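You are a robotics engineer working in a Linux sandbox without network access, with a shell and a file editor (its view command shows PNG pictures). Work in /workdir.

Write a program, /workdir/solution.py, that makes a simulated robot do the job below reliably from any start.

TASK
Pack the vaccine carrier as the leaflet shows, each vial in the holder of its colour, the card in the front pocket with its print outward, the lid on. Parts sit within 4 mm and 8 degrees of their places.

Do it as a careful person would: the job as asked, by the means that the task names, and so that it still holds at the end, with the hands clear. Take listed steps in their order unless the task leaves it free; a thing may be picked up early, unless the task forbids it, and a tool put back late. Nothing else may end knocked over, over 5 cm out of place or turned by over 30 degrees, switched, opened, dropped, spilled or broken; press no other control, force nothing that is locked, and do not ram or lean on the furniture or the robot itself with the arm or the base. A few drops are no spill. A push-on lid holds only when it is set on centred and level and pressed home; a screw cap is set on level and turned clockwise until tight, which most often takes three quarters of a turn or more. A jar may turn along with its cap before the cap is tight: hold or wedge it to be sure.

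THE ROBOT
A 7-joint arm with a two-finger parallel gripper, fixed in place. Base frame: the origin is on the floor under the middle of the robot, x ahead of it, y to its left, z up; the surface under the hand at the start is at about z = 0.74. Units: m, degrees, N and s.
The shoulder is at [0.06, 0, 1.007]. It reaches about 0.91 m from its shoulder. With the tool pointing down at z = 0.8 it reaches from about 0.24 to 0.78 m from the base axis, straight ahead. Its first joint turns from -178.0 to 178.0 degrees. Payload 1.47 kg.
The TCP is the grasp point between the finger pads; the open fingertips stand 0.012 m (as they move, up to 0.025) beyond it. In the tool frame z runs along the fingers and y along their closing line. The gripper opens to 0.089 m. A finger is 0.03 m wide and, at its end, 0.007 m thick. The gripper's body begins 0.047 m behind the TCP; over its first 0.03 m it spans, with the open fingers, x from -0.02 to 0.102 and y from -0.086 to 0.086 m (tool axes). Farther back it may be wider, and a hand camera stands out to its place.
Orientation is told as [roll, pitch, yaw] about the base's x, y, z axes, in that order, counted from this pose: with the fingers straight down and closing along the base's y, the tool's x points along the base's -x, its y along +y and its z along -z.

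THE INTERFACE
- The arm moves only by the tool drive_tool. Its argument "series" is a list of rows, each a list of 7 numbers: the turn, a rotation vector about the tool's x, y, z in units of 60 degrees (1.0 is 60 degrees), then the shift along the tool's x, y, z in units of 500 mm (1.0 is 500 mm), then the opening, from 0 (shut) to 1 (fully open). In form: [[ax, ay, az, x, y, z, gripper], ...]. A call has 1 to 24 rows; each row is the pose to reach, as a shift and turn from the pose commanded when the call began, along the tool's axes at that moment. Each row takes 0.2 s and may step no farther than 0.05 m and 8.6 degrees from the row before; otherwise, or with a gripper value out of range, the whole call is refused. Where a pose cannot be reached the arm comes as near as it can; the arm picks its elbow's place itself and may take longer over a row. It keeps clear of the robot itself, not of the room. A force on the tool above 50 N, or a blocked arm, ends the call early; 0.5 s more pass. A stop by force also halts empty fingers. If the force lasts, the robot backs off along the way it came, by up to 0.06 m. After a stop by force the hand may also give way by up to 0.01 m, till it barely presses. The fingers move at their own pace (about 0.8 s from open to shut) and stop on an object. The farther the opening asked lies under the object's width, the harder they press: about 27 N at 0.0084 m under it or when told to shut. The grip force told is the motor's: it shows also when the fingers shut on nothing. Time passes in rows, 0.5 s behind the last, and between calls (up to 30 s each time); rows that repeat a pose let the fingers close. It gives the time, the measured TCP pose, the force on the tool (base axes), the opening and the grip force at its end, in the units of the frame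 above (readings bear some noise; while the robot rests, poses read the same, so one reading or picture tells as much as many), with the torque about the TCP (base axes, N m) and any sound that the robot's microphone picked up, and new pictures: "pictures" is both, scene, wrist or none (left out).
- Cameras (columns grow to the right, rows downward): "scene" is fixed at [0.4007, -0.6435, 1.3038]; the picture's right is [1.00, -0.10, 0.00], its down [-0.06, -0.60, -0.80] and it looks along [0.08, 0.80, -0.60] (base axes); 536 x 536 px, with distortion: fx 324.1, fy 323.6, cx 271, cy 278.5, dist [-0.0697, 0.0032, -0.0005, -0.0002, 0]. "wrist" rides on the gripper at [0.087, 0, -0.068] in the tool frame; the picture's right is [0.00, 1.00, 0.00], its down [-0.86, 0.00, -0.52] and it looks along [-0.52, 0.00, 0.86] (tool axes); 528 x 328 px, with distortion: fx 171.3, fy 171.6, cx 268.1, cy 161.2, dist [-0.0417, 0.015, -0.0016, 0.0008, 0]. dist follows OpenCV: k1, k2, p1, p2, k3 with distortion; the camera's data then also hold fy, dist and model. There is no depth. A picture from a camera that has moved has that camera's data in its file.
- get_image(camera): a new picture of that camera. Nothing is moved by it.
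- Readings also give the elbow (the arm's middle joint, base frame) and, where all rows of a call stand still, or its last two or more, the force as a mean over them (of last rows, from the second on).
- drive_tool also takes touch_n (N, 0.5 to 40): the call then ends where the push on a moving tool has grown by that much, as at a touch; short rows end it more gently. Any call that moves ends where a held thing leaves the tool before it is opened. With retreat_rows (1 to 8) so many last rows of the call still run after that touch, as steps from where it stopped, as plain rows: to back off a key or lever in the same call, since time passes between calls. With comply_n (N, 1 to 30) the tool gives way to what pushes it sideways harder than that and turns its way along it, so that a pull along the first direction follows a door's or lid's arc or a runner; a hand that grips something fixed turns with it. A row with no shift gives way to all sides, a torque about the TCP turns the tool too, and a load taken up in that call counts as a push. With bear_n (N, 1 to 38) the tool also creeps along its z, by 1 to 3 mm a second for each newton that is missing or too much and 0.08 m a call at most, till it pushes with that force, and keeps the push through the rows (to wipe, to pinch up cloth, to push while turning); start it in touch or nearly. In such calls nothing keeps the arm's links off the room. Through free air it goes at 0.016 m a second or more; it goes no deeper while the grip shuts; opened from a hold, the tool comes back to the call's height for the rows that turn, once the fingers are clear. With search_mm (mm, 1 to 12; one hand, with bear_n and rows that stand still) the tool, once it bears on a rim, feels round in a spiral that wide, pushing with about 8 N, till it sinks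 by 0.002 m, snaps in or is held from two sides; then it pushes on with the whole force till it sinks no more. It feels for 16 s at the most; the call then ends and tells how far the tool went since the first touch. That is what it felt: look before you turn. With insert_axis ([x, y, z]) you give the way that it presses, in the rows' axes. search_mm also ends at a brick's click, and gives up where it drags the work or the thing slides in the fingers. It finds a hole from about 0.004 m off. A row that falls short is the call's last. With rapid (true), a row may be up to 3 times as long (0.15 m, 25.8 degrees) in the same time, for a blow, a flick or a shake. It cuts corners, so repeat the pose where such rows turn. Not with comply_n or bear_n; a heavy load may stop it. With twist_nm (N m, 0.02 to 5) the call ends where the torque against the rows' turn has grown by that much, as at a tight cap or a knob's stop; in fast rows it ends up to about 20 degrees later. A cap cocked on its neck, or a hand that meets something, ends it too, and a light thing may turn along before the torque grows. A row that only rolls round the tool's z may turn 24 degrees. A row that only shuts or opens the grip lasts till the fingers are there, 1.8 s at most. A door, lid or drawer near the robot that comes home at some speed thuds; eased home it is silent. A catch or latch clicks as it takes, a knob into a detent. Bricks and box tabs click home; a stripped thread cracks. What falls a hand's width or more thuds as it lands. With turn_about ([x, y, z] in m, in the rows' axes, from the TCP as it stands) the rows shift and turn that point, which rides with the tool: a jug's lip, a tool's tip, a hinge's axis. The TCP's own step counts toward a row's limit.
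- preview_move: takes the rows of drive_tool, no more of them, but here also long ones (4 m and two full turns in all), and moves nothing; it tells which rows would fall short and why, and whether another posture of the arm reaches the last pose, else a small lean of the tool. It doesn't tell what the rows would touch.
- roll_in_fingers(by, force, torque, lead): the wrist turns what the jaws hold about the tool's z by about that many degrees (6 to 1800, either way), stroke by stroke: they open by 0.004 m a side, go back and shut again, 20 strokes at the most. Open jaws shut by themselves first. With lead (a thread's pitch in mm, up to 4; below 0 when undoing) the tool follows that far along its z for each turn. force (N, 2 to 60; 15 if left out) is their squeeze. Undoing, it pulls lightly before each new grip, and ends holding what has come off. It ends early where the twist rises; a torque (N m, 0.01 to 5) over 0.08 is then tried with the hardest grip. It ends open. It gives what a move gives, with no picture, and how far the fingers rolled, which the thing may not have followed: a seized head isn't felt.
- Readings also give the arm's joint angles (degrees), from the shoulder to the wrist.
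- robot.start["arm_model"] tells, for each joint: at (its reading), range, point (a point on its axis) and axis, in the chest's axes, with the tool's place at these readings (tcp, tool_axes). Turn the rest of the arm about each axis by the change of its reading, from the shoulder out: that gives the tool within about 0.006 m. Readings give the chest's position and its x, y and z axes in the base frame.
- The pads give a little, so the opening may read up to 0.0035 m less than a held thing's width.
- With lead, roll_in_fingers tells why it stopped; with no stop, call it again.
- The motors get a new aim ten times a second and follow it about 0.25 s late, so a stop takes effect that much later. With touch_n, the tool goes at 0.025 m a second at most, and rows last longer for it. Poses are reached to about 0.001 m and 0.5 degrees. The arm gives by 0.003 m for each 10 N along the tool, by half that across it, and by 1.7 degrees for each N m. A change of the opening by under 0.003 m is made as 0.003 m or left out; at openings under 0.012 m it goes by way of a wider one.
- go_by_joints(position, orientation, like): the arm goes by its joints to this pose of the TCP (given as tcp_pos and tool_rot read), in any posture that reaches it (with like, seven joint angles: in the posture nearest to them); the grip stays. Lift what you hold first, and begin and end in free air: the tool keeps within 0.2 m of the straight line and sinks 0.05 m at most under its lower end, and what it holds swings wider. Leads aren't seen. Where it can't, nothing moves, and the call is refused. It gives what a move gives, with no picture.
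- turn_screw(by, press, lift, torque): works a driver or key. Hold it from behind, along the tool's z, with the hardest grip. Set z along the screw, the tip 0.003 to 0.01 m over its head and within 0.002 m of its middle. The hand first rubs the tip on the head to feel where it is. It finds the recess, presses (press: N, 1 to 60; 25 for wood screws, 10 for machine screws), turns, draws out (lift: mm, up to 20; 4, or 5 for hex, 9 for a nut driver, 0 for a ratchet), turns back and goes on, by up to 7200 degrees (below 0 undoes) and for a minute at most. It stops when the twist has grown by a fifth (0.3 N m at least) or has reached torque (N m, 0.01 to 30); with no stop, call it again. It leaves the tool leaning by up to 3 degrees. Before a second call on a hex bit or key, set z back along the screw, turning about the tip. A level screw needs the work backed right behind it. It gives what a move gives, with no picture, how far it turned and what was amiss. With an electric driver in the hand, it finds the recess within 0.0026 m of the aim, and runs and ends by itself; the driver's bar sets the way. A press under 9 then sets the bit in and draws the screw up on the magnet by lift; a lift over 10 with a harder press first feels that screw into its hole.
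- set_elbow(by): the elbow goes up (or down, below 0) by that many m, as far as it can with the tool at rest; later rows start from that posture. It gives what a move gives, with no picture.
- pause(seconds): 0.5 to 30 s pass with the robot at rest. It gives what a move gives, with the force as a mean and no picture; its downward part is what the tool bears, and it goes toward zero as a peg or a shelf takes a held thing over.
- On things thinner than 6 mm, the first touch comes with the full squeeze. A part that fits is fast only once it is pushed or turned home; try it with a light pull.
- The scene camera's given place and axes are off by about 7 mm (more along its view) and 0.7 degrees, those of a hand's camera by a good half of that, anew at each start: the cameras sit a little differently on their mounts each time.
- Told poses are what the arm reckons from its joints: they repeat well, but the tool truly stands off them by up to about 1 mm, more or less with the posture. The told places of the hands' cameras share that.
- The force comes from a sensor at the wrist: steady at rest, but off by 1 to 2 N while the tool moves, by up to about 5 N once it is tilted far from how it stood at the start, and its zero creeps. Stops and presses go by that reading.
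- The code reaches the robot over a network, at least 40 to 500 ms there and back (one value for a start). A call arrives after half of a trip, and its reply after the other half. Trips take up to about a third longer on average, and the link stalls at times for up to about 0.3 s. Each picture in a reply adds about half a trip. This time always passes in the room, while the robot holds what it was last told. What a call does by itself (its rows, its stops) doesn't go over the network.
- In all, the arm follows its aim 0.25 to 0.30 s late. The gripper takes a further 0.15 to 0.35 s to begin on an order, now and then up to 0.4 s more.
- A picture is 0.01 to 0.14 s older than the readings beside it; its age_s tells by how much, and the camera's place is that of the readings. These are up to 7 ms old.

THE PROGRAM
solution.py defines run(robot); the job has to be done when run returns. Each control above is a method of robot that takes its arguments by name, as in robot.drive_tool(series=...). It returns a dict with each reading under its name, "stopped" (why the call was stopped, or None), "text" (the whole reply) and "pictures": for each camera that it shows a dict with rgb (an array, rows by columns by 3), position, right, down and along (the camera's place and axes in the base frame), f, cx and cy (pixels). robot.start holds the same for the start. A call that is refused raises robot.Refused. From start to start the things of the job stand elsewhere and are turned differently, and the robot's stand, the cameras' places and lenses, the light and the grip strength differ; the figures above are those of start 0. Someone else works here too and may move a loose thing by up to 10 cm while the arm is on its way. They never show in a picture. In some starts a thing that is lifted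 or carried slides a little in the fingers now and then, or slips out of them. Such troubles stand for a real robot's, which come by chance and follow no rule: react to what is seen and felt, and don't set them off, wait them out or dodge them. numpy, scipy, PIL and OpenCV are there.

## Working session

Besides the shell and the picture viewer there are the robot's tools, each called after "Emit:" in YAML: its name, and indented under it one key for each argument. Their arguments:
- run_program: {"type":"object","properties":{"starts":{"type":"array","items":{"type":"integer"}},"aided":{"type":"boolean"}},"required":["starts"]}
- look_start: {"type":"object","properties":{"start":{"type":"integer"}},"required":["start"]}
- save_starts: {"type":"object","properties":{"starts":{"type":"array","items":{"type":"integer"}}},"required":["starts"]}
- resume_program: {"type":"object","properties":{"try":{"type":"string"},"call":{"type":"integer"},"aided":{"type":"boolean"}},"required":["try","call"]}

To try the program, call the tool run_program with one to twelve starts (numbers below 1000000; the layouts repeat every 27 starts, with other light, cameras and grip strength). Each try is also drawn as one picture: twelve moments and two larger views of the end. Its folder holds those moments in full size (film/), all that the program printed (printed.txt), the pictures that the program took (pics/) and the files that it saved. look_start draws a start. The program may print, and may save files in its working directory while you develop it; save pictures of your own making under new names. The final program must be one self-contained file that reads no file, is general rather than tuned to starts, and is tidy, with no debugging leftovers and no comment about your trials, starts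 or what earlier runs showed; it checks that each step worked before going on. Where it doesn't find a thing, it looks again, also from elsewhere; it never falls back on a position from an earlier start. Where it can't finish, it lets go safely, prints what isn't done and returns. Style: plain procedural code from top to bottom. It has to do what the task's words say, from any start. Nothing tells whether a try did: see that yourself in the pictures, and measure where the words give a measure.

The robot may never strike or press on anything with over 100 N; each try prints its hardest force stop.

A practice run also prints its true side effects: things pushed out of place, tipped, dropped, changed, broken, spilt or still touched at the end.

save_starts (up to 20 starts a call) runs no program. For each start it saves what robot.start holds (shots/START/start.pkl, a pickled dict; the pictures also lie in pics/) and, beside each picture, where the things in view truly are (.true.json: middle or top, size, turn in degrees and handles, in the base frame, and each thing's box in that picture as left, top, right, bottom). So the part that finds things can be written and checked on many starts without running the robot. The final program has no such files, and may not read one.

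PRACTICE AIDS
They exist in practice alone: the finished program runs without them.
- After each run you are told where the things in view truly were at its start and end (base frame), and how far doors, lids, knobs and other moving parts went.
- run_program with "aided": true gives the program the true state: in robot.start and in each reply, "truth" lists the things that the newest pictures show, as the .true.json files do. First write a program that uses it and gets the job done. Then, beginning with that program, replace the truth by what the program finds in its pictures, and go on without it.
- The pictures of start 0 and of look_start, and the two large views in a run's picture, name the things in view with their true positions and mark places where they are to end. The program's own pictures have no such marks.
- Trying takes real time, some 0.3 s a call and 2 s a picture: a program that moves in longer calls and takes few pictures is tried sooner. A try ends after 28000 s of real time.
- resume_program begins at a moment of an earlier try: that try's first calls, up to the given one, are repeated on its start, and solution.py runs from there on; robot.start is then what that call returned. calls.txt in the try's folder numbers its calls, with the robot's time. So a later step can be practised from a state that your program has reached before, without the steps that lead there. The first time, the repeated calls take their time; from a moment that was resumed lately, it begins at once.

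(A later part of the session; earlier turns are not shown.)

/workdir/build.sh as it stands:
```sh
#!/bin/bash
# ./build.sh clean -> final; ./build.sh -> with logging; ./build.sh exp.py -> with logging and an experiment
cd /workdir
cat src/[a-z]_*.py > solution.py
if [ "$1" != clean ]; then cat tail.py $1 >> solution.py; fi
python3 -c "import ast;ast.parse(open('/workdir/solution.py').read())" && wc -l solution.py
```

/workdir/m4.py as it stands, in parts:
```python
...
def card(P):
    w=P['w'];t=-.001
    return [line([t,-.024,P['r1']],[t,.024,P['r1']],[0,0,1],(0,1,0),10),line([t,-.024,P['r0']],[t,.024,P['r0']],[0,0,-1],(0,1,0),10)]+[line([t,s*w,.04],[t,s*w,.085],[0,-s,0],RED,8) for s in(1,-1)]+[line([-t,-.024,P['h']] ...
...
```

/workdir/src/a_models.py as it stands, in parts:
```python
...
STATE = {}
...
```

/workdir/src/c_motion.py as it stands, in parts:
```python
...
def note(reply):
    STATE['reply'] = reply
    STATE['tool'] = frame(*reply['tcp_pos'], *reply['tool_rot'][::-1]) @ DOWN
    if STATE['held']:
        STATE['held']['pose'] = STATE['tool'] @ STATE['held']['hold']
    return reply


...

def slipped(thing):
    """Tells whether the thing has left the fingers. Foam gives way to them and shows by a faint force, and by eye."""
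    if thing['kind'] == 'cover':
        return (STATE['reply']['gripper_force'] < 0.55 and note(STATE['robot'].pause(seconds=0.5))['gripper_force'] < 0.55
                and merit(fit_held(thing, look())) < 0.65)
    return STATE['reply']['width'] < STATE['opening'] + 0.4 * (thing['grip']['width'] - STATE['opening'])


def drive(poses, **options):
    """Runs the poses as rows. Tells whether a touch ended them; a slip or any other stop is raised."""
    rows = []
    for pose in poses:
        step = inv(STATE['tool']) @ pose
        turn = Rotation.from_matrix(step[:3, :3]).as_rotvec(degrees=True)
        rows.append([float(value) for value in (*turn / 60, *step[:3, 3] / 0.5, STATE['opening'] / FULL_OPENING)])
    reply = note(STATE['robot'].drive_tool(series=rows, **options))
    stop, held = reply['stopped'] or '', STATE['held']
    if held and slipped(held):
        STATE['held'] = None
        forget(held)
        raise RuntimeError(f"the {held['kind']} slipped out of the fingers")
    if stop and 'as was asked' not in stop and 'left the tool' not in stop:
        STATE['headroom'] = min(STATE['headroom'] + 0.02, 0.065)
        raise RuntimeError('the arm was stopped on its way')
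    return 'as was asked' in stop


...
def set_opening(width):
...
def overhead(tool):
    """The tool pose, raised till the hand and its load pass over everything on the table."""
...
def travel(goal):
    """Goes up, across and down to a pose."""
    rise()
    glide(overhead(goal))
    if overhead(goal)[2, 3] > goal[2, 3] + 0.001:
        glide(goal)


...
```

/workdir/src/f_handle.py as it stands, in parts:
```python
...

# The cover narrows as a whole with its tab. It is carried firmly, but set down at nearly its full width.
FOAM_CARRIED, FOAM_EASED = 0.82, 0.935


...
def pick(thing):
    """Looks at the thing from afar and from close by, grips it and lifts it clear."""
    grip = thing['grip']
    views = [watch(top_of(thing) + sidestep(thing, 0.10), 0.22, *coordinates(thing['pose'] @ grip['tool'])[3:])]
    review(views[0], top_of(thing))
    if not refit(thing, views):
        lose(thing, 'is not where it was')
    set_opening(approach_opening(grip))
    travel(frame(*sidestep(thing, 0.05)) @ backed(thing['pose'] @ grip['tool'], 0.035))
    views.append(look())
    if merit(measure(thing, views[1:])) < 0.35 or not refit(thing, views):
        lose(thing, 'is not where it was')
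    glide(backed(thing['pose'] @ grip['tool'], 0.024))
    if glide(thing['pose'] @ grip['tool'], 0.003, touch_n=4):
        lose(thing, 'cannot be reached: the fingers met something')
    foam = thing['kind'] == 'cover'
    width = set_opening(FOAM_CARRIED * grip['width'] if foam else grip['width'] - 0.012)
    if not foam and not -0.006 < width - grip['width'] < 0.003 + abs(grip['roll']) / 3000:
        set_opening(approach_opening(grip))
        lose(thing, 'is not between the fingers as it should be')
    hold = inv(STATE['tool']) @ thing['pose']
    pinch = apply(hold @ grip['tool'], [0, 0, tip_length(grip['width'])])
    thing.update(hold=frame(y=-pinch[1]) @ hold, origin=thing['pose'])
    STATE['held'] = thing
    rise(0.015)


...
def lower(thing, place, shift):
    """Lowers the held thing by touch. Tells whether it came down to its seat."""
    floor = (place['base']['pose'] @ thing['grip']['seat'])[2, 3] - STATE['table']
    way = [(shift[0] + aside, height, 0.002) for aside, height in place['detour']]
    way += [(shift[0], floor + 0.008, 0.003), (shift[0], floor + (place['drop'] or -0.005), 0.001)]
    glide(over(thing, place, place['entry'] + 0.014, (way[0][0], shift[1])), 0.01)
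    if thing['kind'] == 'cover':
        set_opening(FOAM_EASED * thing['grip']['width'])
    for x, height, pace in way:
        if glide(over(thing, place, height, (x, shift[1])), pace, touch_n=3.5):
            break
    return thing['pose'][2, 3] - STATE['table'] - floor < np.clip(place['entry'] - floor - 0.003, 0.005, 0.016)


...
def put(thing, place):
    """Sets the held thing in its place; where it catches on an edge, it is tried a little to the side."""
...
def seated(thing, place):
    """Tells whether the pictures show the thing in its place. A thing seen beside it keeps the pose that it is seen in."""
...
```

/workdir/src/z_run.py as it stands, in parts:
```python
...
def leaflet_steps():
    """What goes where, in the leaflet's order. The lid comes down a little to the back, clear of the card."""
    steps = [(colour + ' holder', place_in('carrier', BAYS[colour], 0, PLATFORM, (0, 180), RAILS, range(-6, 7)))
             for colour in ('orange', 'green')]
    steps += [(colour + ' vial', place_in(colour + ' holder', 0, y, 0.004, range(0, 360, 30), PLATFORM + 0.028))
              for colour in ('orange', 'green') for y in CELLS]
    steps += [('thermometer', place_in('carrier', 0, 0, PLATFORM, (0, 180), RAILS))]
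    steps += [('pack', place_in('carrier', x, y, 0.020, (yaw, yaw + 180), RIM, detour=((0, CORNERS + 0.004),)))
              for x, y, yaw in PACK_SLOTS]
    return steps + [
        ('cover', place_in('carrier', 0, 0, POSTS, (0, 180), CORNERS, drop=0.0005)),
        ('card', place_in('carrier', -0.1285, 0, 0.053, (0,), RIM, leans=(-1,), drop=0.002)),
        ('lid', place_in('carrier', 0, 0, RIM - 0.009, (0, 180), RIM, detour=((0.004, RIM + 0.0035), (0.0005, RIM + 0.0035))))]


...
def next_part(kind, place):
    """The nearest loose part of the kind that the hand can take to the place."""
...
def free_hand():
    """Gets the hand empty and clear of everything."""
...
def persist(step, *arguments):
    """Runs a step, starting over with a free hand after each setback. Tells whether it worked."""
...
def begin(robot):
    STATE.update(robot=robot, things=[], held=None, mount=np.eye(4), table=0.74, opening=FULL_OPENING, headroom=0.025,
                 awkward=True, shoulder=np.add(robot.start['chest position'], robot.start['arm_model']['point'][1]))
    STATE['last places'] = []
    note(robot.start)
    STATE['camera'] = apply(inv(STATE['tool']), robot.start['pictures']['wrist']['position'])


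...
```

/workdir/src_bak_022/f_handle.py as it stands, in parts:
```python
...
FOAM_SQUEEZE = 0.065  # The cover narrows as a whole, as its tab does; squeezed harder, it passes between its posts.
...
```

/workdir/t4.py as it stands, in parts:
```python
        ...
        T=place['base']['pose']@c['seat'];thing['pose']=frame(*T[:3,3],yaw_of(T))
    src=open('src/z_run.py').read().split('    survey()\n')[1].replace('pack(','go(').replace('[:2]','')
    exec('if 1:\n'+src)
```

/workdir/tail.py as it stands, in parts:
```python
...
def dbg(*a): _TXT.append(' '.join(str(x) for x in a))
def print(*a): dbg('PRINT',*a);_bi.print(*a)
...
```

```bash
cd /workdir; python3 - <<'EOF'
import re
p='src/f_handle.py';s=open(p).read()
s=s.replace("""# The cover narrows as a whole with its tab. It is carried firmly, but set down at nearly its full width.
FOAM_CARRIED, FOAM_EASED = 0.82, 0.935
""","""FOAM_SQUEEZE = 0.87
""")
s=s.replace("set_opening(FOAM_CARRIED * grip['width']","set_opening(FOAM_SQUEEZE * grip['width']")
s=s.replace("""    floor = (place['base']['pose'] @ thing['grip']['seat'])[2, 3] - STATE['table']
    way =""","""    floor = (place['base']['pose'] @ thing['grip']['seat'])[2, 3] - STATE['table'] + place['drop']
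    way =""")
s=s.replace("floor + (place['drop'] or -0.005), 0.001)]","floor - (0 if place['drop'] else 0.005), 0.001)]")
s=s.replace("""    if thing['kind'] == 'cover':
        set_opening(FOAM_EASED * thing['grip']['width'])
""","")
open(p,'w').write(s)
p='src/z_run.py';s=open(p).read()
s=s.replace("CORNERS, drop=0.0005)","CORNERS, drop=0.015)")
s=s.replace('''"""What goes where, in the leaflet's order. The lid comes down a little to the back, clear of the card."""''','''"""What goes where, in the leaflet's order.

    The foam cover narrows in the grip and is let go a little above its posts, so that it has spread when it meets them.
    The lid comes down a little to the back, clear of the card."""''')
open(p,'w').write(s)
EOF
cat > exp7.py <<'EOF'


def experiment(robot):
    begin(robot);persist(find_carrier);persist(survey)
    kind,place=leaflet_steps()[-3];pl=dict(place,base=STATE['carrier'])
    t=next_part(kind,pl);home=t['pose']
    for k in range(10):
        try:
            free_hand();dbg('TRY')
            if t not in [x for x in STATE['things'] if x is t]: t=next_part(kind,pl)
            pick(t)
            if k%2: travel(overhead(home@inv(t['hold'])))
            put(t,pl)
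            ok=seated(t,pl);dbg('RESULT',ok)
            if not ok: break
        except RuntimeError as e: print('failed',e);break
EOF
sed -i '/if t not in/d' exp7.py
./build.sh exp7.py
```

```text
1315 solution.py
```

Emit:
run_program:
  starts: [110,115,22,20]

```text
start 110: the program ran to its end; ended at 481 s after 250 calls; force stops 0; side effects: none; picture: runs/027_start110/film.png
truly, at the start (base frame, m): vaccine carrier middle [0.524, 0.049, 0.814], turned -87.0 degrees; coolant pack middle [0.422, -0.185, 0.799], turned -90.0 degrees; coolant pack middle [0.484, -0.185, 0.799], turned -90.0 degrees; coolant pack middle [0.546, -0.185, 0.799], turned -90.0 degrees; coolant pack middle [0.608, -0.185, 0.799], turned -90.0 degrees; green vial holder middle [0.444, 0.436, 0.758], turned -92.0 degrees; green-capped vial middle [0.39, 0.49, 0.767], turned -122.0 degrees; green-capped vial middle [0.387, 0.379, 0.767], turned -97.0 degrees; green-capped vial middle [0.386, 0.342, 0.767], turned -72.0 degrees; green-capped vial middle [0.384, 0.268, 0.767], turned -47.0 degrees; orange vial holder middle [0.439, 0.281, 0.758], turned -92.0 degrees; orange-capped vial middle [0.389, 0.453, 0.767], turned -122.0 degrees; orange-capped vial middle [0.388, 0.416, 0.767], turned -97.0 degrees; orange-capped vial middle [0.385, 0.305, 0.767], turned -72.0 degrees; orange-capped vial middle [0.383, 0.231, 0.767], turned -47.0 degrees; carrier thermometer middle [0.412, -0.3, 0.769], turned 35.0 degrees
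truly, at the end (base frame, m): vaccine carrier middle [0.525, 0.049, 0.814], turned -87.0 degrees; coolant pack middle [0.422, -0.185, 0.799], turned -90.0 degrees; coolant pack middle [0.484, -0.185, 0.799], turned -90.0 degrees; coolant pack middle [0.546, -0.185, 0.799], turned -90.0 degrees; coolant pack middle [0.608, -0.185, 0.799], turned -90.0 degrees; green vial holder middle [0.444, 0.436, 0.758], turned -92.0 degrees; green-capped vial middle [0.39, 0.49, 0.767], turned -122.0 degrees; green-capped vial middle [0.387, 0.379, 0.767], turned -97.0 degrees; green-capped vial middle [0.386, 0.342, 0.767], turned -72.0 degrees; green-capped vial middle [0.384, 0.268, 0.767], turned -47.0 degrees; orange vial holder middle [0.439, 0.281, 0.758], turned -92.0 degrees; orange-capped vial middle [0.389, 0.453, 0.767], turned -122.0 degrees; orange-capped vial middle [0.388, 0.416, 0.767], turned -97.0 degrees; orange-capped vial middle [0.385, 0.305, 0.767], turned -72.0 degrees; orange-capped vial middle [0.383, 0.231, 0.767], turned -47.0 degrees; carrier thermometer middle [0.412, -0.3, 0.769], turned 35.0 degrees
END cpu 12 time 480.3 calls 250 pics 50

start 115: the program ran to its end; ended at 209 s after 104 calls; force stops 0; side effects: none; picture: runs/027_start115/film.png
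truly, at the start (base frame, m): vaccine carrier middle [0.524, 0.196, 0.814], turned -92.0 degrees; coolant pack middle [0.422, -0.035, 0.799], turned -90.0 degrees; coolant pack middle [0.484, -0.035, 0.799], turned -90.0 degrees; coolant pack middle [0.546, -0.035, 0.799], turned -90.0 degrees; coolant pack middle [0.608, -0.035, 0.799], turned -90.0 degrees; green vial holder middle [0.43, 0.598, 0.758], turned -87.0 degrees; green-capped vial middle [0.372, 0.647, 0.767], turned -117.0 degrees; green-capped vial middle [0.378, 0.536, 0.767], turned -92.0 degrees; green-capped vial middle [0.379, 0.499, 0.767], turned -67.0 degrees; green-capped vial middle [0.383, 0.425, 0.767], turned -42.0 degrees; orange vial holder middle [0.437, 0.442, 0.758], turned -87.0 degrees; orange-capped vial middle [0.374, 0.61, 0.767], turned -117.0 degrees; orange-capped vial middle [0.376, 0.573, 0.767], turned -92.0 degrees; orange-capped vial middle [0.381, 0.462, 0.767], turned -67.0 degrees; orange-capped vial middle [0.385, 0.388, 0.767], turned -42.0 degrees; carrier thermometer middle [0.472, -0.211, 0.769], turned -93.0 degrees
truly, at the end (base frame, m): vaccine carrier middle [0.524, 0.196, 0.814], turned -92.0 degrees; coolant pack middle [0.422, -0.035, 0.799], turned -90.0 degrees; coolant pack middle [0.484, -0.035, 0.799], turned -90.0 degrees; coolant pack middle [0.546, -0.035, 0.799], turned -90.0 degrees; coolant pack middle [0.608, -0.035, 0.799], turned -90.0 degrees; green vial holder middle [0.43, 0.598, 0.758], turned -87.0 degrees; green-capped vial middle [0.372, 0.647, 0.767], turned -117.0 degrees; green-capped vial middle [0.378, 0.536, 0.767], turned -92.0 degrees; green-capped vial middle [0.379, 0.499, 0.767], turned -67.0 degrees; green-capped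 vial middle [0.383, 0.425, 0.767], turned -42.0 degrees; orange vial holder middle [0.437, 0.442, 0.758], turned -87.0 degrees; orange-capped vial middle [0.374, 0.61, 0.767], turned -117.0 degrees; orange-capped vial middle [0.376, 0.573, 0.767], turned -92.0 degrees; orange-capped vial middle [0.381, 0.462, 0.767], turned -67.0 degrees; orange-capped vial middle [0.385, 0.388, 0.767], turned -42.0 degrees; carrier thermometer middle [0.472, -0.211, 0.769], turned -93.0 degrees
failed the cover slipped out of the fingers
END cpu 10 time 208.3 calls 103 pics 25

start 22: the program ran to its end; ended at 651 s after 276 calls; force stops 0; side effects: none; picture: runs/027_start22/film.png
truly, at the start (base frame, m): vaccine carrier middle [0.661, 0.054, 0.814], turned -91.0 degrees; coolant pack middle [0.522, -0.185, 0.799], turned -90.0 degrees; coolant pack middle [0.584, -0.185, 0.799], turned -90.0 degrees; coolant pack middle [0.646, -0.185, 0.799], turned -90.0 degrees; coolant pack middle [0.708, -0.185, 0.799], turned -90.0 degrees; green vial holder middle [0.541, 0.454, 0.758], turned -91.0 degrees; green-capped vial middle [0.486, 0.507, 0.767], turned -121.0 degrees; green-capped vial middle [0.484, 0.396, 0.767], turned -96.0 degrees; green-capped vial middle [0.484, 0.359, 0.767], turned -71.0 degrees; green-capped vial middle [0.482, 0.285, 0.767], turned -46.0 degrees; orange vial holder middle [0.538, 0.298, 0.758], turned -91.0 degrees; orange-capped vial middle [0.486, 0.47, 0.767], turned -121.0 degrees; orange-capped vial middle [0.485, 0.433, 0.767], turned -96.0 degrees; orange-capped vial middle [0.483, 0.322, 0.767], turned -71.0 degrees; orange-capped vial middle [0.482, 0.248, 0.767], turned -46.0 degrees; carrier thermometer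 middle [0.563, -0.305, 0.769], turned -90.0 degrees
truly, at the end (base frame, m): vaccine carrier middle [0.661, 0.054, 0.814], turned -91.0 degrees; coolant pack middle [0.522, -0.185, 0.799], turned -90.0 degrees; coolant pack middle [0.584, -0.185, 0.799], turned -90.0 degrees; coolant pack middle [0.646, -0.185, 0.799], turned -90.0 degrees; coolant pack middle [0.708, -0.185, 0.799], turned -90.0 degrees; green vial holder middle [0.541, 0.454, 0.758], turned -91.0 degrees; green-capped vial middle [0.486, 0.507, 0.767], turned -121.0 degrees; green-capped vial middle [0.484, 0.396, 0.767], turned -96.0 degrees; green-capped vial middle [0.484, 0.359, 0.767], turned -71.0 degrees; green-capped vial middle [0.482, 0.285, 0.767], turned -46.0 degrees; orange vial holder middle [0.538, 0.298, 0.758], turned -91.0 degrees; orange-capped vial middle [0.486, 0.47, 0.767], turned -121.0 degrees; orange-capped vial middle [0.485, 0.433, 0.767], turned -96.0 degrees; orange-capped vial middle [0.483, 0.322, 0.767], turned -71.0 degrees; orange-capped vial middle [0.482, 0.248, 0.767], turned -46.0 degrees; carrier thermometer middle [0.563, -0.305, 0.769], turned -90.0 degrees
END cpu 12 time 650.5 calls 276 pics 52

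start 20: the program ran to its end; ended at 463 s after 256 calls; force stops 0; side effects: none; picture: runs/027_start20/film.png
truly, at the start (base frame, m): vaccine carrier middle [0.675, 0.156, 0.814], turned -91.0 degrees; coolant pack middle [0.572, -0.085, 0.799], turned -90.0 degrees; coolant pack middle [0.634, -0.085, 0.799], turned -90.0 degrees; coolant pack middle [0.696, -0.085, 0.799], turned -90.0 degrees; coolant pack middle [0.758, -0.085, 0.799], turned -90.0 degrees; green vial holder middle [0.585, 0.544, 0.758], turned -88.0 degrees; green-capped vial middle [0.528, 0.595, 0.767], turned -118.0 degrees; green-capped vial middle [0.531, 0.484, 0.767], turned -93.0 degrees; green-capped vial middle [0.532, 0.447, 0.767], turned -68.0 degrees; green-capped vial middle [0.535, 0.373, 0.767], turned -43.0 degrees; orange vial holder middle [0.589, 0.388, 0.758], turned -88.0 degrees; orange-capped vial middle [0.529, 0.558, 0.767], turned -118.0 degrees; orange-capped vial middle [0.53, 0.521, 0.767], turned -93.0 degrees; orange-capped vial middle [0.534, 0.41, 0.767], turned -68.0 degrees; orange-capped vial middle [0.536, 0.336, 0.767], turned -43.0 degrees; carrier thermometer middle [0.508, -0.114, 0.765], turned -97.0 degrees
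truly, at the end (base frame, m): vaccine carrier middle [0.675, 0.156, 0.814], turned -91.0 degrees; coolant pack middle [0.572, -0.085, 0.799], turned -90.0 degrees; coolant pack middle [0.634, -0.085, 0.799], turned -90.0 degrees; coolant pack middle [0.696, -0.085, 0.799], turned -90.0 degrees; coolant pack middle [0.758, -0.085, 0.799], turned -90.0 degrees; green vial holder middle [0.585, 0.544, 0.758], turned -88.0 degrees; green-capped vial middle [0.528, 0.595, 0.767], turned -118.0 degrees; green-capped vial middle [0.531, 0.484, 0.767], turned -93.0 degrees; green-capped vial middle [0.532, 0.447, 0.767], turned -68.0 degrees; green-capped vial middle [0.535, 0.373, 0.767], turned -43.0 degrees; orange vial holder middle [0.589, 0.388, 0.758], turned -88.0 degrees; orange-capped vial middle [0.529, 0.558, 0.767], turned -118.0 degrees; orange-capped vial middle [0.53, 0.521, 0.767], turned -93.0 degrees; orange-capped vial middle [0.534, 0.41, 0.767], turned -68.0 degrees; orange-capped vial middle [0.536, 0.336, 0.767], turned -43.0 degrees; carrier thermometer middle [0.508, -0.114, 0.765], turned -97.0 degrees
END cpu 13 time 462.6 calls 256 pics 51
```

```bash
cd /workdir; for s in 110 115 22 20; do echo == $s; sed -n '/TRY/,$p' runs/027_start$s/dbg.txt | grep -E "fit seated|PRINT|PICKED|stopped" | cut -c1-170 ; done; tail -12 runs/027_start115/dbg.txt | cut -c1-200
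```

```text
== 110
PICKED cover 0.0524 2.5 [0.0, 0.1, -0.4]
  fit seated cover [13] (0.5278 0.0485 0.8404 y3.9 t0.1) e1.00 c1.00 n70 d [-0.1, -0.4, -0.1] [0.1, -0.1, 0.4]
PICKED cover 0.052 3.1 [0.1, 0.3, -0.4]
  fit seated cover [17] (0.5279 0.0485 0.8412 y3.7 t0.3) e0.99 c1.00 n70 d [0.1, -0.4, 0.4] [0.1, -0.3, 0.2]
PICKED cover 0.052 2.4 [0.1, 0.2, -0.3]
  fit seated cover [21] (0.5286 0.0483 0.8408 y3.6 t0.3) e1.00 c1.00 n70 d [0.8, -0.5, -0.1] [0.3, -0.1, 0.1]
PICKED cover 0.0529 2.8 [0.0, 0.1, -0.3]
  fit seated cover [25] (0.5267 0.0483 0.8408 y3.7 t0.2) e1.00 c1.00 n70 d [-1.1, -0.4, -0.1] [0.2, -0.1, 0.2]
PICKED cover 0.0529 2.1 [-0.1, -0.1, 0.0]
  fit seated cover [29] (0.5292 0.0484 0.8412 y3.8 t0.3) e1.00 c1.00 n70 d [1.1, -0.6, 0.2] [0.2, -0.1, 0.3]
PICKED cover 0.0524 3.0 [-0.2, -0.2, -0.3]
  fit seated cover [33] (0.5281 0.0485 0.8409 y3.8 t0.3) e1.00 c1.00 n70 d [0.3, -0.3, -0.1] [0.3, -0.1, 0.3]
PICKED cover 0.0524 2.5 [-0.4, -0.1, -0.2]
  fit seated cover [37] (0.5278 0.0485 0.8409 y3.8 t0.1) e1.00 c1.00 n70 d [0.3, -0.4, -0.1] [0.1, 0.0, 0.3]
PICKED cover 0.0524 2.5 [-0.3, -0.4, -0.2]
  fit seated cover [41] (0.5285 0.0489 0.8409 y3.9 t0.2) e0.97 c1.00 n70 d [0.4, 0.2, -0.2] [0.1, -0.2, 0.4]
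PICKED cover 0.052 2.3 [-0.2, -0.5, -0.3]
  fit seated cover [45] (0.5279 0.0486 0.8413 y3.9 t0.3) e0.99 c1.00 n70 d [0.0, -0.4, 0.2] [0.2, -0.3, 0.4]
PICKED cover 0.052 3.1 [-0.2, -0.6, -0.3]
  fit seated cover [49] (0.5284 0.0485 0.8410 y2.9 t0.3) e0.99 c1.00 n70 d [0.4, -0.6, -0.1] [0.2, -0.2, -0.6]
== 115
PICKED cover 0.0528 1.9 [-0.1, -0.1, -0.3]
  fit seated cover [13] (0.5281 0.1956 0.8402 y-2.4 t0.3) e0.97 c1.00 n70 d [0.3, 0.4, 0.0] [0.0, -0.3, -0.5]
PICKED cover 0.0525 2.0 [-0.2, 0.1, -0.2]
  fit seated cover [17] (0.5273 0.1955 0.8400 y-1.3 t0.2) e1.00 c1.00 n70 d [-0.5, 0.0, -0.2] [-0.1, -0.2, 0.6]
PICKED cover 0.0525 1.9 [-0.2, 0.4, -0.8]
  fit seated cover [21] (0.5285 0.1948 0.8405 y-2.5 t0.3) e0.89 c1.00 n70 d [0.8, -0.4, 0.2] [0.2, -0.3, -0.6]
PRINT failed the cover slipped out of the fingers
== 22
PICKED cover 0.0528 1.9 [0.2, 0.1, -0.3]
  fit seated cover [13] (0.6639 0.0542 0.8401 y-0.9 t0.1) e1.00 c1.00 n69 d [-0.3, 0.1, -0.0] [-0.1, -0.0, -0.1]
PICKED cover 0.0525 2.1 [0.3, 0.3, -0.5]
  fit seated cover [17] (0.6628 0.0538 0.8403 y-1.2 t0.4) e0.97 c1.00 n69 d [-1.3, -0.3, -0.1] [-0.3, -0.2, -0.4]
PICKED cover 0.0519 1.9 [0.2, 0.3, -0.5]
  fit seated cover [21] (0.6633 0.0537 0.8405 y-0.6 t0.2) e1.00 c1.00 n70 d [-1.1, -0.2, -0.0] [-0.1, -0.1, 0.2]
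PICKED cover 0.0528 1.8 [0.0, 0.5, -0.4]
  fit seated cover [25] (0.6629 0.0549 0.8403 y-0.4 t0.1) e1.00 c1.00 n70 d [-1.3, 0.5, -0.3] [-0.0, -0.1, 0.4]
PICKED cover 0.0528 2.1 [0.0, 0.4, -0.7]
  fit seated cover [29] (0.6629 0.0543 0.8404 y-0.3 t0.1) e1.00 c1.00 n70 d [-1.7, 0.3, -0.1] [0.0, -0.1, 0.5]
PICKED cover 0.0525 1.6 [0.1, 0.4, -0.3]
  fit seated cover [33] (0.6633 0.0547 0.8401 y-0.9 t0.3) e0.99 c1.00 n70 d [-1.1, 0.6, -0.4] [-0.3, 0.2, -0.1]
PICKED cover 0.0528 2.0 [-0.2, 0.6, -0.8]
  fit seated cover [38] (0.6626 0.0535 0.8401 y-0.0 t0.3) e0.99 c1.00 n69 d [-1.9, -0.5, -0.4] [-0.1, -0.3, 0.8]
PICKED cover 0.0525 1.9 [-0.3, 0.5, -0.6]
  fit seated cover [42] (0.6629 0.0554 0.8404 y-1.0 t0.2) e1.00 c1.00 n70 d [-1.3, 1.2, -0.1] [-0.1, -0.2, -0.2]
PICKED cover 0.0528 1.8 [-0.3, 0.6, -0.7]
  fit seated cover [46] (0.6630 0.0537 0.8404 y-0.9 t0.4) e0.99 c1.00 n70 d [-1.4, -0.2, -0.2] [-0.4, -0.2, -0.2]
PICKED cover 0.0537 5.6 [-0.2, 0.6, -0.7]
  fit seated cover [51] (0.6631 0.0537 0.8402 y-0.9 t0.2) e1.00 c1.00 n70 d [-1.4, -0.7, -0.3] [-0.1, -0.1, -0.1]
== 20
PICKED cover 0.0528 1.8 [0.0, 0.1, 0.4]
  fit seated cover [13] (0.6787 0.1556 0.8393 y-1.5 t0.5) e1.00 c1.00 n70 d [0.1, -0.3, -0.1] [0.4, -0.3, 0.1]
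PICKED cover 0.0525 2.3 [-0.2, 0.0, 0.0]
  fit seated cover [17] (0.6785 0.1553 0.8395 y-2.6 t0.4) e1.00 c1.00 n70 d [-0.1, -0.7, 0.1] [0.1, -0.4, -1.1]
PICKED cover 0.0522 1.9 [-0.2, -0.3, -0.2]
  fit seated cover [21] (0.6792 0.1565 0.8393 y-1.9 t0.6) e1.00 c1.00 n70 d [0.3, 0.3, -0.1] [0.2, -0.6, -0.3]
PICKED cover 0.0528 1.7 [-0.1, -0.5, 0.1]
  fit seated cover [26] (0.6795 0.1567 0.8396 y-1.5 t0.6) e0.99 c1.00 n70 d [0.7, 0.4, 0.1] [0.5, -0.4, 0.1]
PICKED cover 0.0525 1.9 [0.1, -0.8, -0.1]
  fit seated cover [30] (0.6783 0.1563 0.8394 y-1.7 t0.3) e1.00 c1.00 n70 d [-0.4, 0.1, -0.1] [0.3, -0.2, -0.2]
PICKED cover 0.0522 2.0 [-0.1, 0.0, 0.1]
  fit seated cover [34] (0.6786 0.1572 0.8391 y-2.0 t0.4) e0.99 c1.00 n70 d [-0.1, 0.9, -0.3] [0.3, -0.3, -0.4]
PICKED cover 0.0528 1.9 [-0.1, -0.3, 0.0]
  fit seated cover [38] (0.6777 0.1567 0.8390 y-2.0 t0.5) e1.00 c1.00 n70 d [-0.9, 0.7, -0.5] [0.4, -0.2, -0.4]
PICKED cover 0.0525 1.3 [0.0, -0.3, -0.1]
  fit seated cover [42] (0.6794 0.1567 0.8393 y-1.7 t0.4) e1.00 c1.00 n70 d [0.5, 0.4, -0.1] [0.1, -0.4, -0.2]
PICKED cover 0.0525 1.4 [0.0, -0.1, -0.2]
  fit seated cover [46] (0.6791 0.1566 0.8394 y-2.4 t0.2) e1.00 c1.00 n70 d [0.5, 0.4, -0.0] [0.1, -0.2, -0.8]
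PICKED cover 0.0528 2.3 [0.1, 0.2, -0.2]
  fit seated cover [50] (0.6789 0.1557 0.8394 y-1.6 t0.3) e1.00 c1.00 n70 d [0.1, -0.4, 0.0] [0.3, -0.2, 0.0]
RESULT True
TRY
LOOK 22 experiment/pick/watch call 93 [0.472, 0.197, 1.008, 178.3, 9.9, 0.0] q [31, -10, -3, 124, -6, 58, 32]
  fit refit cover [22] (0.5287 0.1945 0.8403 y-2.2 t0.0) e1.00 c1.00 n80 d [0.9, -0.6, -0.0] [0.0, 0.0, -0.4]
LOOK 23 experiment/pick call 97 [0.525, 0.195, 0.914, 177.8, 9.8, -0.2] q [29, 4, -4, 124, -6, 43, 30]
  fit pick cover [23] (0.5287 0.1949 0.8409 y-2.3 t0.0) e0.90 c1.00 n70 d [0.0, 0.4, 0.6] [0.0, 0.0, -0.1]
  fit refit cover [22, 23] (0.5287 0.1947 0.8408 y-2.2 t0.0) e0.95 c1.00 n150 d [0.0, 0.1, 0.5] [0.0, 0.0, 0.0]
  drive 99 {'touch_n': 4} t 201.8 stop  err 0.0006 [0.525, 0.1951, 0.8795] F [-0.3, 0.2, 0.1] w 0.0733 
LOOK 24 glide/drive/drive/slipped call 101 [0.526, 0.195, 0.952, 177.8, 9.9, 0.0] q [28, 1, -4, 120, -6, 49, 30]
  fit fit_held cover [24] (0.5277 0.1936 0.9008 y-1.8 t4.7) e0.66 c0.88 n58 d [-1.1, -1.2, -11.2] [-0.6, 4.4, 0.3]
PRINT failed the cover slipped out of the fingers
END cpu 10 time 208.3 calls 103 pics 25
```

```bash
cd /workdir; python3 - <<'EOF'
p='src/c_motion.py';s=open(p).read()
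old=s[s.index("def slipped(thing):"):s.index("def drive(poses")]
new='''def slipped(thing):
    """Tells whether the thing has left the fingers. Foam gives way to them and shows only by a faint force."""
    if thing['kind'] == 'cover':
        return STATE['reply']['gripper_force'] < 0.6 and note(STATE['robot'].pause(seconds=0.5))['gripper_force'] < 0.6
    return STATE['reply']['width'] < STATE['opening'] + 0.4 * (thing['grip']['width'] - STATE['opening'])


'''
s=s.replace(old,new);open(p,'w').write(s)
EOF
./build.sh
```

```text
1299 solution.py
```

Emit:
run_program:
  starts: [134,30,31,32,33,35,39,41,44]
  aided: true

```text
start 134: the program ran to its end; ended at 1084 s after 590 calls; force stops 0; side effects: none; picture: runs/028_start134/film.png
truly, at the start (base frame, m): vaccine carrier middle [0.721, 0.1, 0.814], turned -90.0 degrees; coolant pack middle [0.572, -0.135, 0.799], turned -90.0 degrees; coolant pack middle [0.634, -0.135, 0.799], turned -90.0 degrees; coolant pack middle [0.696, -0.135, 0.799], turned -90.0 degrees; coolant pack middle [0.758, -0.135, 0.799], turned -90.0 degrees; green vial holder middle [0.589, 0.523, 0.758], turned -94.0 degrees; green-capped vial middle [0.538, 0.578, 0.767], turned -124.0 degrees; green-capped vial middle [0.531, 0.467, 0.767], turned -99.0 degrees; green-capped vial middle [0.528, 0.431, 0.767], turned -74.0 degrees; green-capped vial middle [0.523, 0.357, 0.767], turned -49.0 degrees; orange vial holder middle [0.579, 0.367, 0.758], turned -94.0 degrees; orange-capped vial middle [0.535, 0.541, 0.767], turned -124.0 degrees; orange-capped vial middle [0.533, 0.504, 0.767], turned -99.0 degrees; orange-capped vial middle [0.526, 0.394, 0.767], turned -74.0 degrees; orange-capped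 vial middle [0.521, 0.32, 0.767], turned -49.0 degrees; carrier thermometer middle [0.5, -0.266, 0.765], turned -41.0 degrees
truly, at the end (base frame, m): vaccine carrier middle [0.721, 0.1, 0.814], turned -90.0 degrees; record card middle [0.596, 0.098, 0.848], turned -90.0 degrees; carrier lid middle [0.724, 0.099, 0.911], turned -90.0 degrees
Setback: the pack cannot be reached: the fingers met something.
Setback: the pack slipped out of the fingers.
Setback: the pack slipped out of the fingers.
Setback: the cover is not where it was.
Setback: the cover slipped out of the fingers.
Setback: the cover slipped out of the fingers.
Setback: the cover slipped out of the fingers.
The carrier is packed.
END cpu 20 time 1084.2 calls 587 pics 124

start 30: the program ran to its end; ended at 1003 s after 496 calls; force stops 0; side effects: none; picture: runs/028_start30/film.png
truly, at the start (base frame, m): vaccine carrier middle [0.694, 0.093, 0.814], turned -89.0 degrees; coolant pack middle [0.573, -0.142, 0.799], turned -90.0 degrees; coolant pack middle [0.635, -0.141, 0.799], turned -90.0 degrees; coolant pack middle [0.697, -0.141, 0.799], turned -90.0 degrees; coolant pack middle [0.759, -0.14, 0.799], turned -90.0 degrees; green vial holder middle [0.585, 0.483, 0.758], turned -88.0 degrees; green-capped vial middle [0.528, 0.533, 0.767], turned -118.0 degrees; green-capped vial middle [0.532, 0.423, 0.767], turned -93.0 degrees; green-capped vial middle [0.533, 0.386, 0.767], turned -68.0 degrees; green-capped vial middle [0.535, 0.312, 0.767], turned -43.0 degrees; orange vial holder middle [0.59, 0.327, 0.758], turned -88.0 degrees; orange-capped vial middle [0.529, 0.496, 0.767], turned -118.0 degrees; orange-capped vial middle [0.53, 0.46, 0.767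], turned -93.0 degrees; orange-capped vial middle [0.534, 0.349, 0.767], turned -68.0 degrees; orange-capped vial middle [0.536, 0.275, 0.767], turned -43.0 degrees; carrier thermometer middle [0.508, -0.319, 0.765], turned -86.0 degrees
truly, at the end (base frame, m): vaccine carrier middle [0.694, 0.093, 0.814], turned -89.0 degrees; record card middle [0.57, 0.092, 0.848], turned -89.0 degrees; carrier lid middle [0.696, 0.093, 0.911], turned -89.0 degrees
The carrier is packed.
END cpu 19 time 1002.9 calls 496 pics 97

start 31: the program ran to its end; ended at 1012 s after 470 calls; force stops 0; side effects: none; picture: runs/028_start31/film.png
truly, at the start (base frame, m): vaccine carrier middle [0.572, 0.148, 0.814], turned -88.0 degrees; coolant pack middle [0.422, -0.085, 0.799], turned -90.0 degrees; coolant pack middle [0.484, -0.085, 0.799], turned -90.0 degrees; coolant pack middle [0.546, -0.085, 0.799], turned -90.0 degrees; coolant pack middle [0.608, -0.085, 0.799], turned -90.0 degrees; green vial holder middle [0.432, 0.538, 0.758], turned -90.0 degrees; green-capped vial middle [0.377, 0.59, 0.767], turned -120.0 degrees; green-capped vial middle [0.377, 0.479, 0.767], turned -95.0 degrees; green-capped vial middle [0.377, 0.442, 0.767], turned -70.0 degrees; green-capped vial middle [0.377, 0.368, 0.767], turned -45.0 degrees; orange vial holder middle [0.432, 0.382, 0.758], turned -90.0 degrees; orange-capped vial middle [0.377, 0.553, 0.767], turned -120.0 degrees; orange-capped vial middle [0.377, 0.516, 0.767], turned -95.0 degrees; orange-capped vial middle [0.377, 0.405, 0.767], turned -70.0 degrees; orange-capped vial middle [0.377, 0.331, 0.767], turned -45.0 degrees; carrier thermometer middle [0.463, -0.205, 0.769], turned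 -90.0 degrees
truly, at the end (base frame, m): vaccine carrier middle [0.572, 0.148, 0.814], turned -88.0 degrees; record card middle [0.449, 0.144, 0.848], turned -88.0 degrees; carrier lid middle [0.575, 0.148, 0.911], turned -88.0 degrees; coolant tray middle [0.515, -0.165, 0.757], turned -90.0 degrees
The carrier is packed.
END cpu 17 time 1011.4 calls 470 pics 92

start 32: the program ran to its end; ended at 926 s after 478 calls; force stops 0; side effects: none; picture: runs/028_start32/film.png
truly, at the start (base frame, m): vaccine carrier middle [0.655, 0.05, 0.814], turned -90.0 degrees; coolant pack middle [0.522, -0.185, 0.799], turned -90.0 degrees; coolant pack middle [0.584, -0.185, 0.799], turned -90.0 degrees; coolant pack middle [0.646, -0.185, 0.799], turned -90.0 degrees; coolant pack middle [0.708, -0.185, 0.799], turned -90.0 degrees; green vial holder middle [0.541, 0.457, 0.758], turned -94.0 degrees; green-capped vial middle [0.49, 0.513, 0.767], turned -124.0 degrees; green-capped vial middle [0.482, 0.403, 0.767], turned -99.0 degrees; green-capped vial middle [0.48, 0.366, 0.767], turned -74.0 degrees; green-capped vial middle [0.474, 0.292, 0.767], turned -49.0 degrees; orange vial holder middle [0.53, 0.302, 0.758], turned -94.0 degrees; orange-capped vial middle [0.487, 0.476, 0.767], turned -124.0 degrees; orange-capped vial middle [0.485, 0.439, 0.767], turned -99.0 degrees; orange-capped vial middle [0.477, 0.329, 0.767], turned -74.0 degrees; orange-capped vial middle [0.472, 0.255, 0.767], turned -49.0 degrees; carrier thermometer middle [0.448, -0.068, 0.765], turned -85.0 degrees
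truly, at the end (base frame, m): vaccine carrier middle [0.655, 0.05, 0.814], turned -90.0 degrees; record card middle [0.532, 0.05, 0.848], turned -90.0 degrees; carrier lid middle [0.658, 0.05, 0.911], turned -90.0 degrees
The carrier is packed.
END cpu 19 time 925.4 calls 478 pics 93

start 33: the program ran to its end; ended at 1014 s after 524 calls; force stops 0; side effects: none; picture: runs/028_start33/film.png
truly, at the start (base frame, m): vaccine carrier middle [0.607, 0.241, 0.814], turned -91.0 degrees; coolant pack middle [0.472, 0.015, 0.799], turned -90.0 degrees; coolant pack middle [0.534, 0.015, 0.799], turned -90.0 degrees; coolant pack middle [0.596, 0.015, 0.799], turned -90.0 degrees; coolant pack middle [0.658, 0.015, 0.799], turned -90.0 degrees; green vial holder middle [0.482, 0.638, 0.758], turned -90.0 degrees; green-capped vial middle [0.427, 0.69, 0.767], turned -120.0 degrees; green-capped vial middle [0.427, 0.579, 0.767], turned -95.0 degrees; green-capped vial middle [0.427, 0.542, 0.767], turned -70.0 degrees; green-capped vial middle [0.427, 0.468, 0.767], turned -45.0 degrees; orange vial holder middle [0.482, 0.482, 0.758], turned -90.0 degrees; orange-capped vial middle [0.427, 0.653, 0.767], turned -120.0 degrees; orange-capped vial middle [0.427, 0.616, 0.767], turned -95.0 degrees; orange-capped vial middle [0.427, 0.505, 0.767], turned -70.0 degrees; orange-capped vial middle [0.427, 0.431, 0.767], turned -45.0 degrees; carrier thermometer middle [0.524, -0.107, 0.769], turned 77.0 degrees
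truly, at the end (base frame, m): vaccine carrier middle [0.607, 0.241, 0.814], turned -91.0 degrees; record card middle [0.482, 0.245, 0.848], turned -91.0 degrees; carrier lid middle [0.61, 0.241, 0.911], turned -92.0 degrees; coolant tray middle [0.565, -0.065, 0.757], turned -90.0 degrees
Setback: the cover slipped out of the fingers.
Setback: the cover slipped out of the fingers.
The carrier is packed.
END cpu 17 time 1013.8 calls 521 pics 103

start 35: the program ran to its end; ended at 922 s after 489 calls; force stops 0; side effects: none; picture: runs/028_start35/film.png
truly, at the start (base frame, m): vaccine carrier middle [0.672, 0.04, 0.814], turned -91.0 degrees; coolant pack middle [0.522, -0.185, 0.799], turned -90.0 degrees; coolant pack middle [0.584, -0.185, 0.799], turned -90.0 degrees; coolant pack middle [0.646, -0.185, 0.799], turned -90.0 degrees; coolant pack middle [0.708, -0.185, 0.799], turned -90.0 degrees; green vial holder middle [0.54, 0.459, 0.758], turned -94.0 degrees; green-capped vial middle [0.489, 0.514, 0.767], turned -124.0 degrees; green-capped vial middle [0.481, 0.404, 0.767], turned -99.0 degrees; green-capped vial middle [0.478, 0.367, 0.767], turned -74.0 degrees; green-capped vial middle [0.473, 0.293, 0.767], turned -49.0 degrees; orange vial holder middle [0.529, 0.303, 0.758], turned -94.0 degrees; orange-capped vial middle [0.486, 0.478, 0.767], turned -124.0 degrees; orange-capped vial middle [0.483, 0.441, 0.767], turned -99.0 degrees; orange-capped vial middle [0.476, 0.33, 0.767], turned -74.0 degrees; orange-capped vial middle [0.47, 0.256, 0.767], turned -49.0 degrees; carrier thermometer middle [0.563, -0.305, 0.769], turned -90.0 degrees
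truly, at the end (base frame, m): vaccine carrier middle [0.672, 0.04, 0.814], turned -91.0 degrees; record card middle [0.548, 0.041, 0.848], turned -91.0 degrees; carrier lid middle [0.676, 0.04, 0.911], turned -90.0 degrees
Setback: the cover is not where it was.
The carrier is packed.
END cpu 18 time 922.1 calls 489 pics 97

start 39: the program ran to its end; ended at 974 s after 491 calls; force stops 0; side effects: none; picture: runs/028_start39/film.png
truly, at the start (base frame, m): vaccine carrier middle [0.65, 0.098, 0.814], turned -93.0 degrees; coolant pack middle [0.522, -0.135, 0.799], turned -90.0 degrees; coolant pack middle [0.584, -0.135, 0.799], turned -90.0 degrees; coolant pack middle [0.646, -0.135, 0.799], turned -90.0 degrees; coolant pack middle [0.708, -0.135, 0.799], turned -90.0 degrees; green vial holder middle [0.545, 0.499, 0.758], turned -90.0 degrees; green-capped vial middle [0.49, 0.551, 0.767], turned -120.0 degrees; green-capped vial middle [0.491, 0.44, 0.767], turned -95.0 degrees; green-capped vial middle [0.491, 0.403, 0.767], turned -70.0 degrees; green-capped vial middle [0.491, 0.329, 0.767], turned -45.0 degrees; orange vial holder middle [0.546, 0.343, 0.758], turned -90.0 degrees; orange-capped vial middle [0.49, 0.514, 0.767], turned -120.0 degrees; orange-capped vial middle [0.49, 0.477, 0.767], turned -95.0 degrees; orange-capped vial middle [0.491, 0.366, 0.767], turned -70.0 degrees; orange-capped vial middle [0.491, 0.292, 0.767], turned -45.0 degrees; carrier thermometer middle [0.563, -0.255, 0.769], turned -90.0 degrees
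truly, at the end (base frame, m): vaccine carrier middle [0.651, 0.098, 0.814], turned -93.0 degrees; record card middle [0.527, 0.104, 0.848], turned -93.0 degrees; carrier lid middle [0.653, 0.098, 0.911], turned -93.0 degrees
Setback: the green holder is not between the fingers as it should be.
The carrier is packed.
END cpu 18 time 973.5 calls 491 pics 97

start 41: the program ran to its end; ended at 937 s after 500 calls; force stops 0; side effects: none; picture: runs/028_start41/film.png
truly, at the start (base frame, m): vaccine carrier middle [0.605, 0.1, 0.814], turned -90.0 degrees; coolant pack middle [0.472, -0.135, 0.799], turned -90.0 degrees; coolant pack middle [0.534, -0.135, 0.799], turned -90.0 degrees; coolant pack middle [0.596, -0.135, 0.799], turned -90.0 degrees; coolant pack middle [0.658, -0.135, 0.799], turned -90.0 degrees; green vial holder middle [0.487, 0.5, 0.758], turned -92.0 degrees; green-capped vial middle [0.434, 0.554, 0.767], turned -122.0 degrees; green-capped vial middle [0.43, 0.443, 0.767], turned -97.0 degrees; green-capped vial middle [0.429, 0.406, 0.767], turned -72.0 degrees; green-capped vial middle [0.426, 0.332, 0.767], turned -47.0 degrees; orange vial holder middle [0.482, 0.344, 0.758], turned -92.0 degrees; orange-capped vial middle [0.433, 0.517, 0.767], turned -122.0 degrees; orange-capped vial middle [0.432, 0.48, 0.767], turned -97.0 degrees; orange-capped vial middle [0.428, 0.369, 0.767], turned -72.0 degrees; orange-capped vial middle [0.425, 0.295, 0.767], turned -47.0 degrees; carrier thermometer middle [0.514, -0.275, 0.769], turned 69.0 degrees
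truly, at the end (base frame, m): vaccine carrier middle [0.605, 0.1, 0.814], turned -90.0 degrees; record card middle [0.481, 0.101, 0.848], turned -90.0 degrees; carrier lid middle [0.608, 0.1, 0.911], turned -90.0 degrees
Setback: the green holder slipped out of the fingers.
The carrier is packed.
END cpu 19 time 936.7 calls 500 pics 99

start 44: the program ran to its end; ended at 932 s after 488 calls; force stops 0; side effects: none; picture: runs/028_start44/film.png
truly, at the start (base frame, m): vaccine carrier middle [0.6, 0.096, 0.814], turned -88.0 degrees; coolant pack middle [0.472, -0.135, 0.799], turned -90.0 degrees; coolant pack middle [0.534, -0.135, 0.799], turned -90.0 degrees; coolant pack middle [0.596, -0.135, 0.799], turned -90.0 degrees; coolant pack middle [0.658, -0.135, 0.799], turned -90.0 degrees; green vial holder middle [0.483, 0.483, 0.758], turned -92.0 degrees; green-capped vial middle [0.43, 0.537, 0.767], turned -122.0 degrees; green-capped vial middle [0.426, 0.426, 0.767], turned -97.0 degrees; green-capped vial middle [0.425, 0.389, 0.767], turned -72.0 degrees; green-capped vial middle [0.422, 0.316, 0.767], turned -47.0 degrees; orange vial holder middle [0.477, 0.327, 0.758], turned -92.0 degrees; orange-capped vial middle [0.429, 0.5, 0.767], turned -122.0 degrees; orange-capped vial middle [0.427, 0.463, 0.767], turned -97.0 degrees; orange-capped vial middle [0.423, 0.353, 0.767], turned -72.0 degrees; orange-capped vial middle [0.42, 0.279, 0.767], turned -47.0 degrees; carrier thermometer middle [0.504, -0.241, 0.769], turned -164.0 degrees
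truly, at the end (base frame, m): vaccine carrier middle [0.6, 0.096, 0.814], turned -88.0 degrees; record card middle [0.476, 0.091, 0.848], turned -88.0 degrees; carrier lid middle [0.603, 0.097, 0.911], turned -88.0 degrees
The carrier is packed.
END cpu 18 time 932.4 calls 488 pics 95
```

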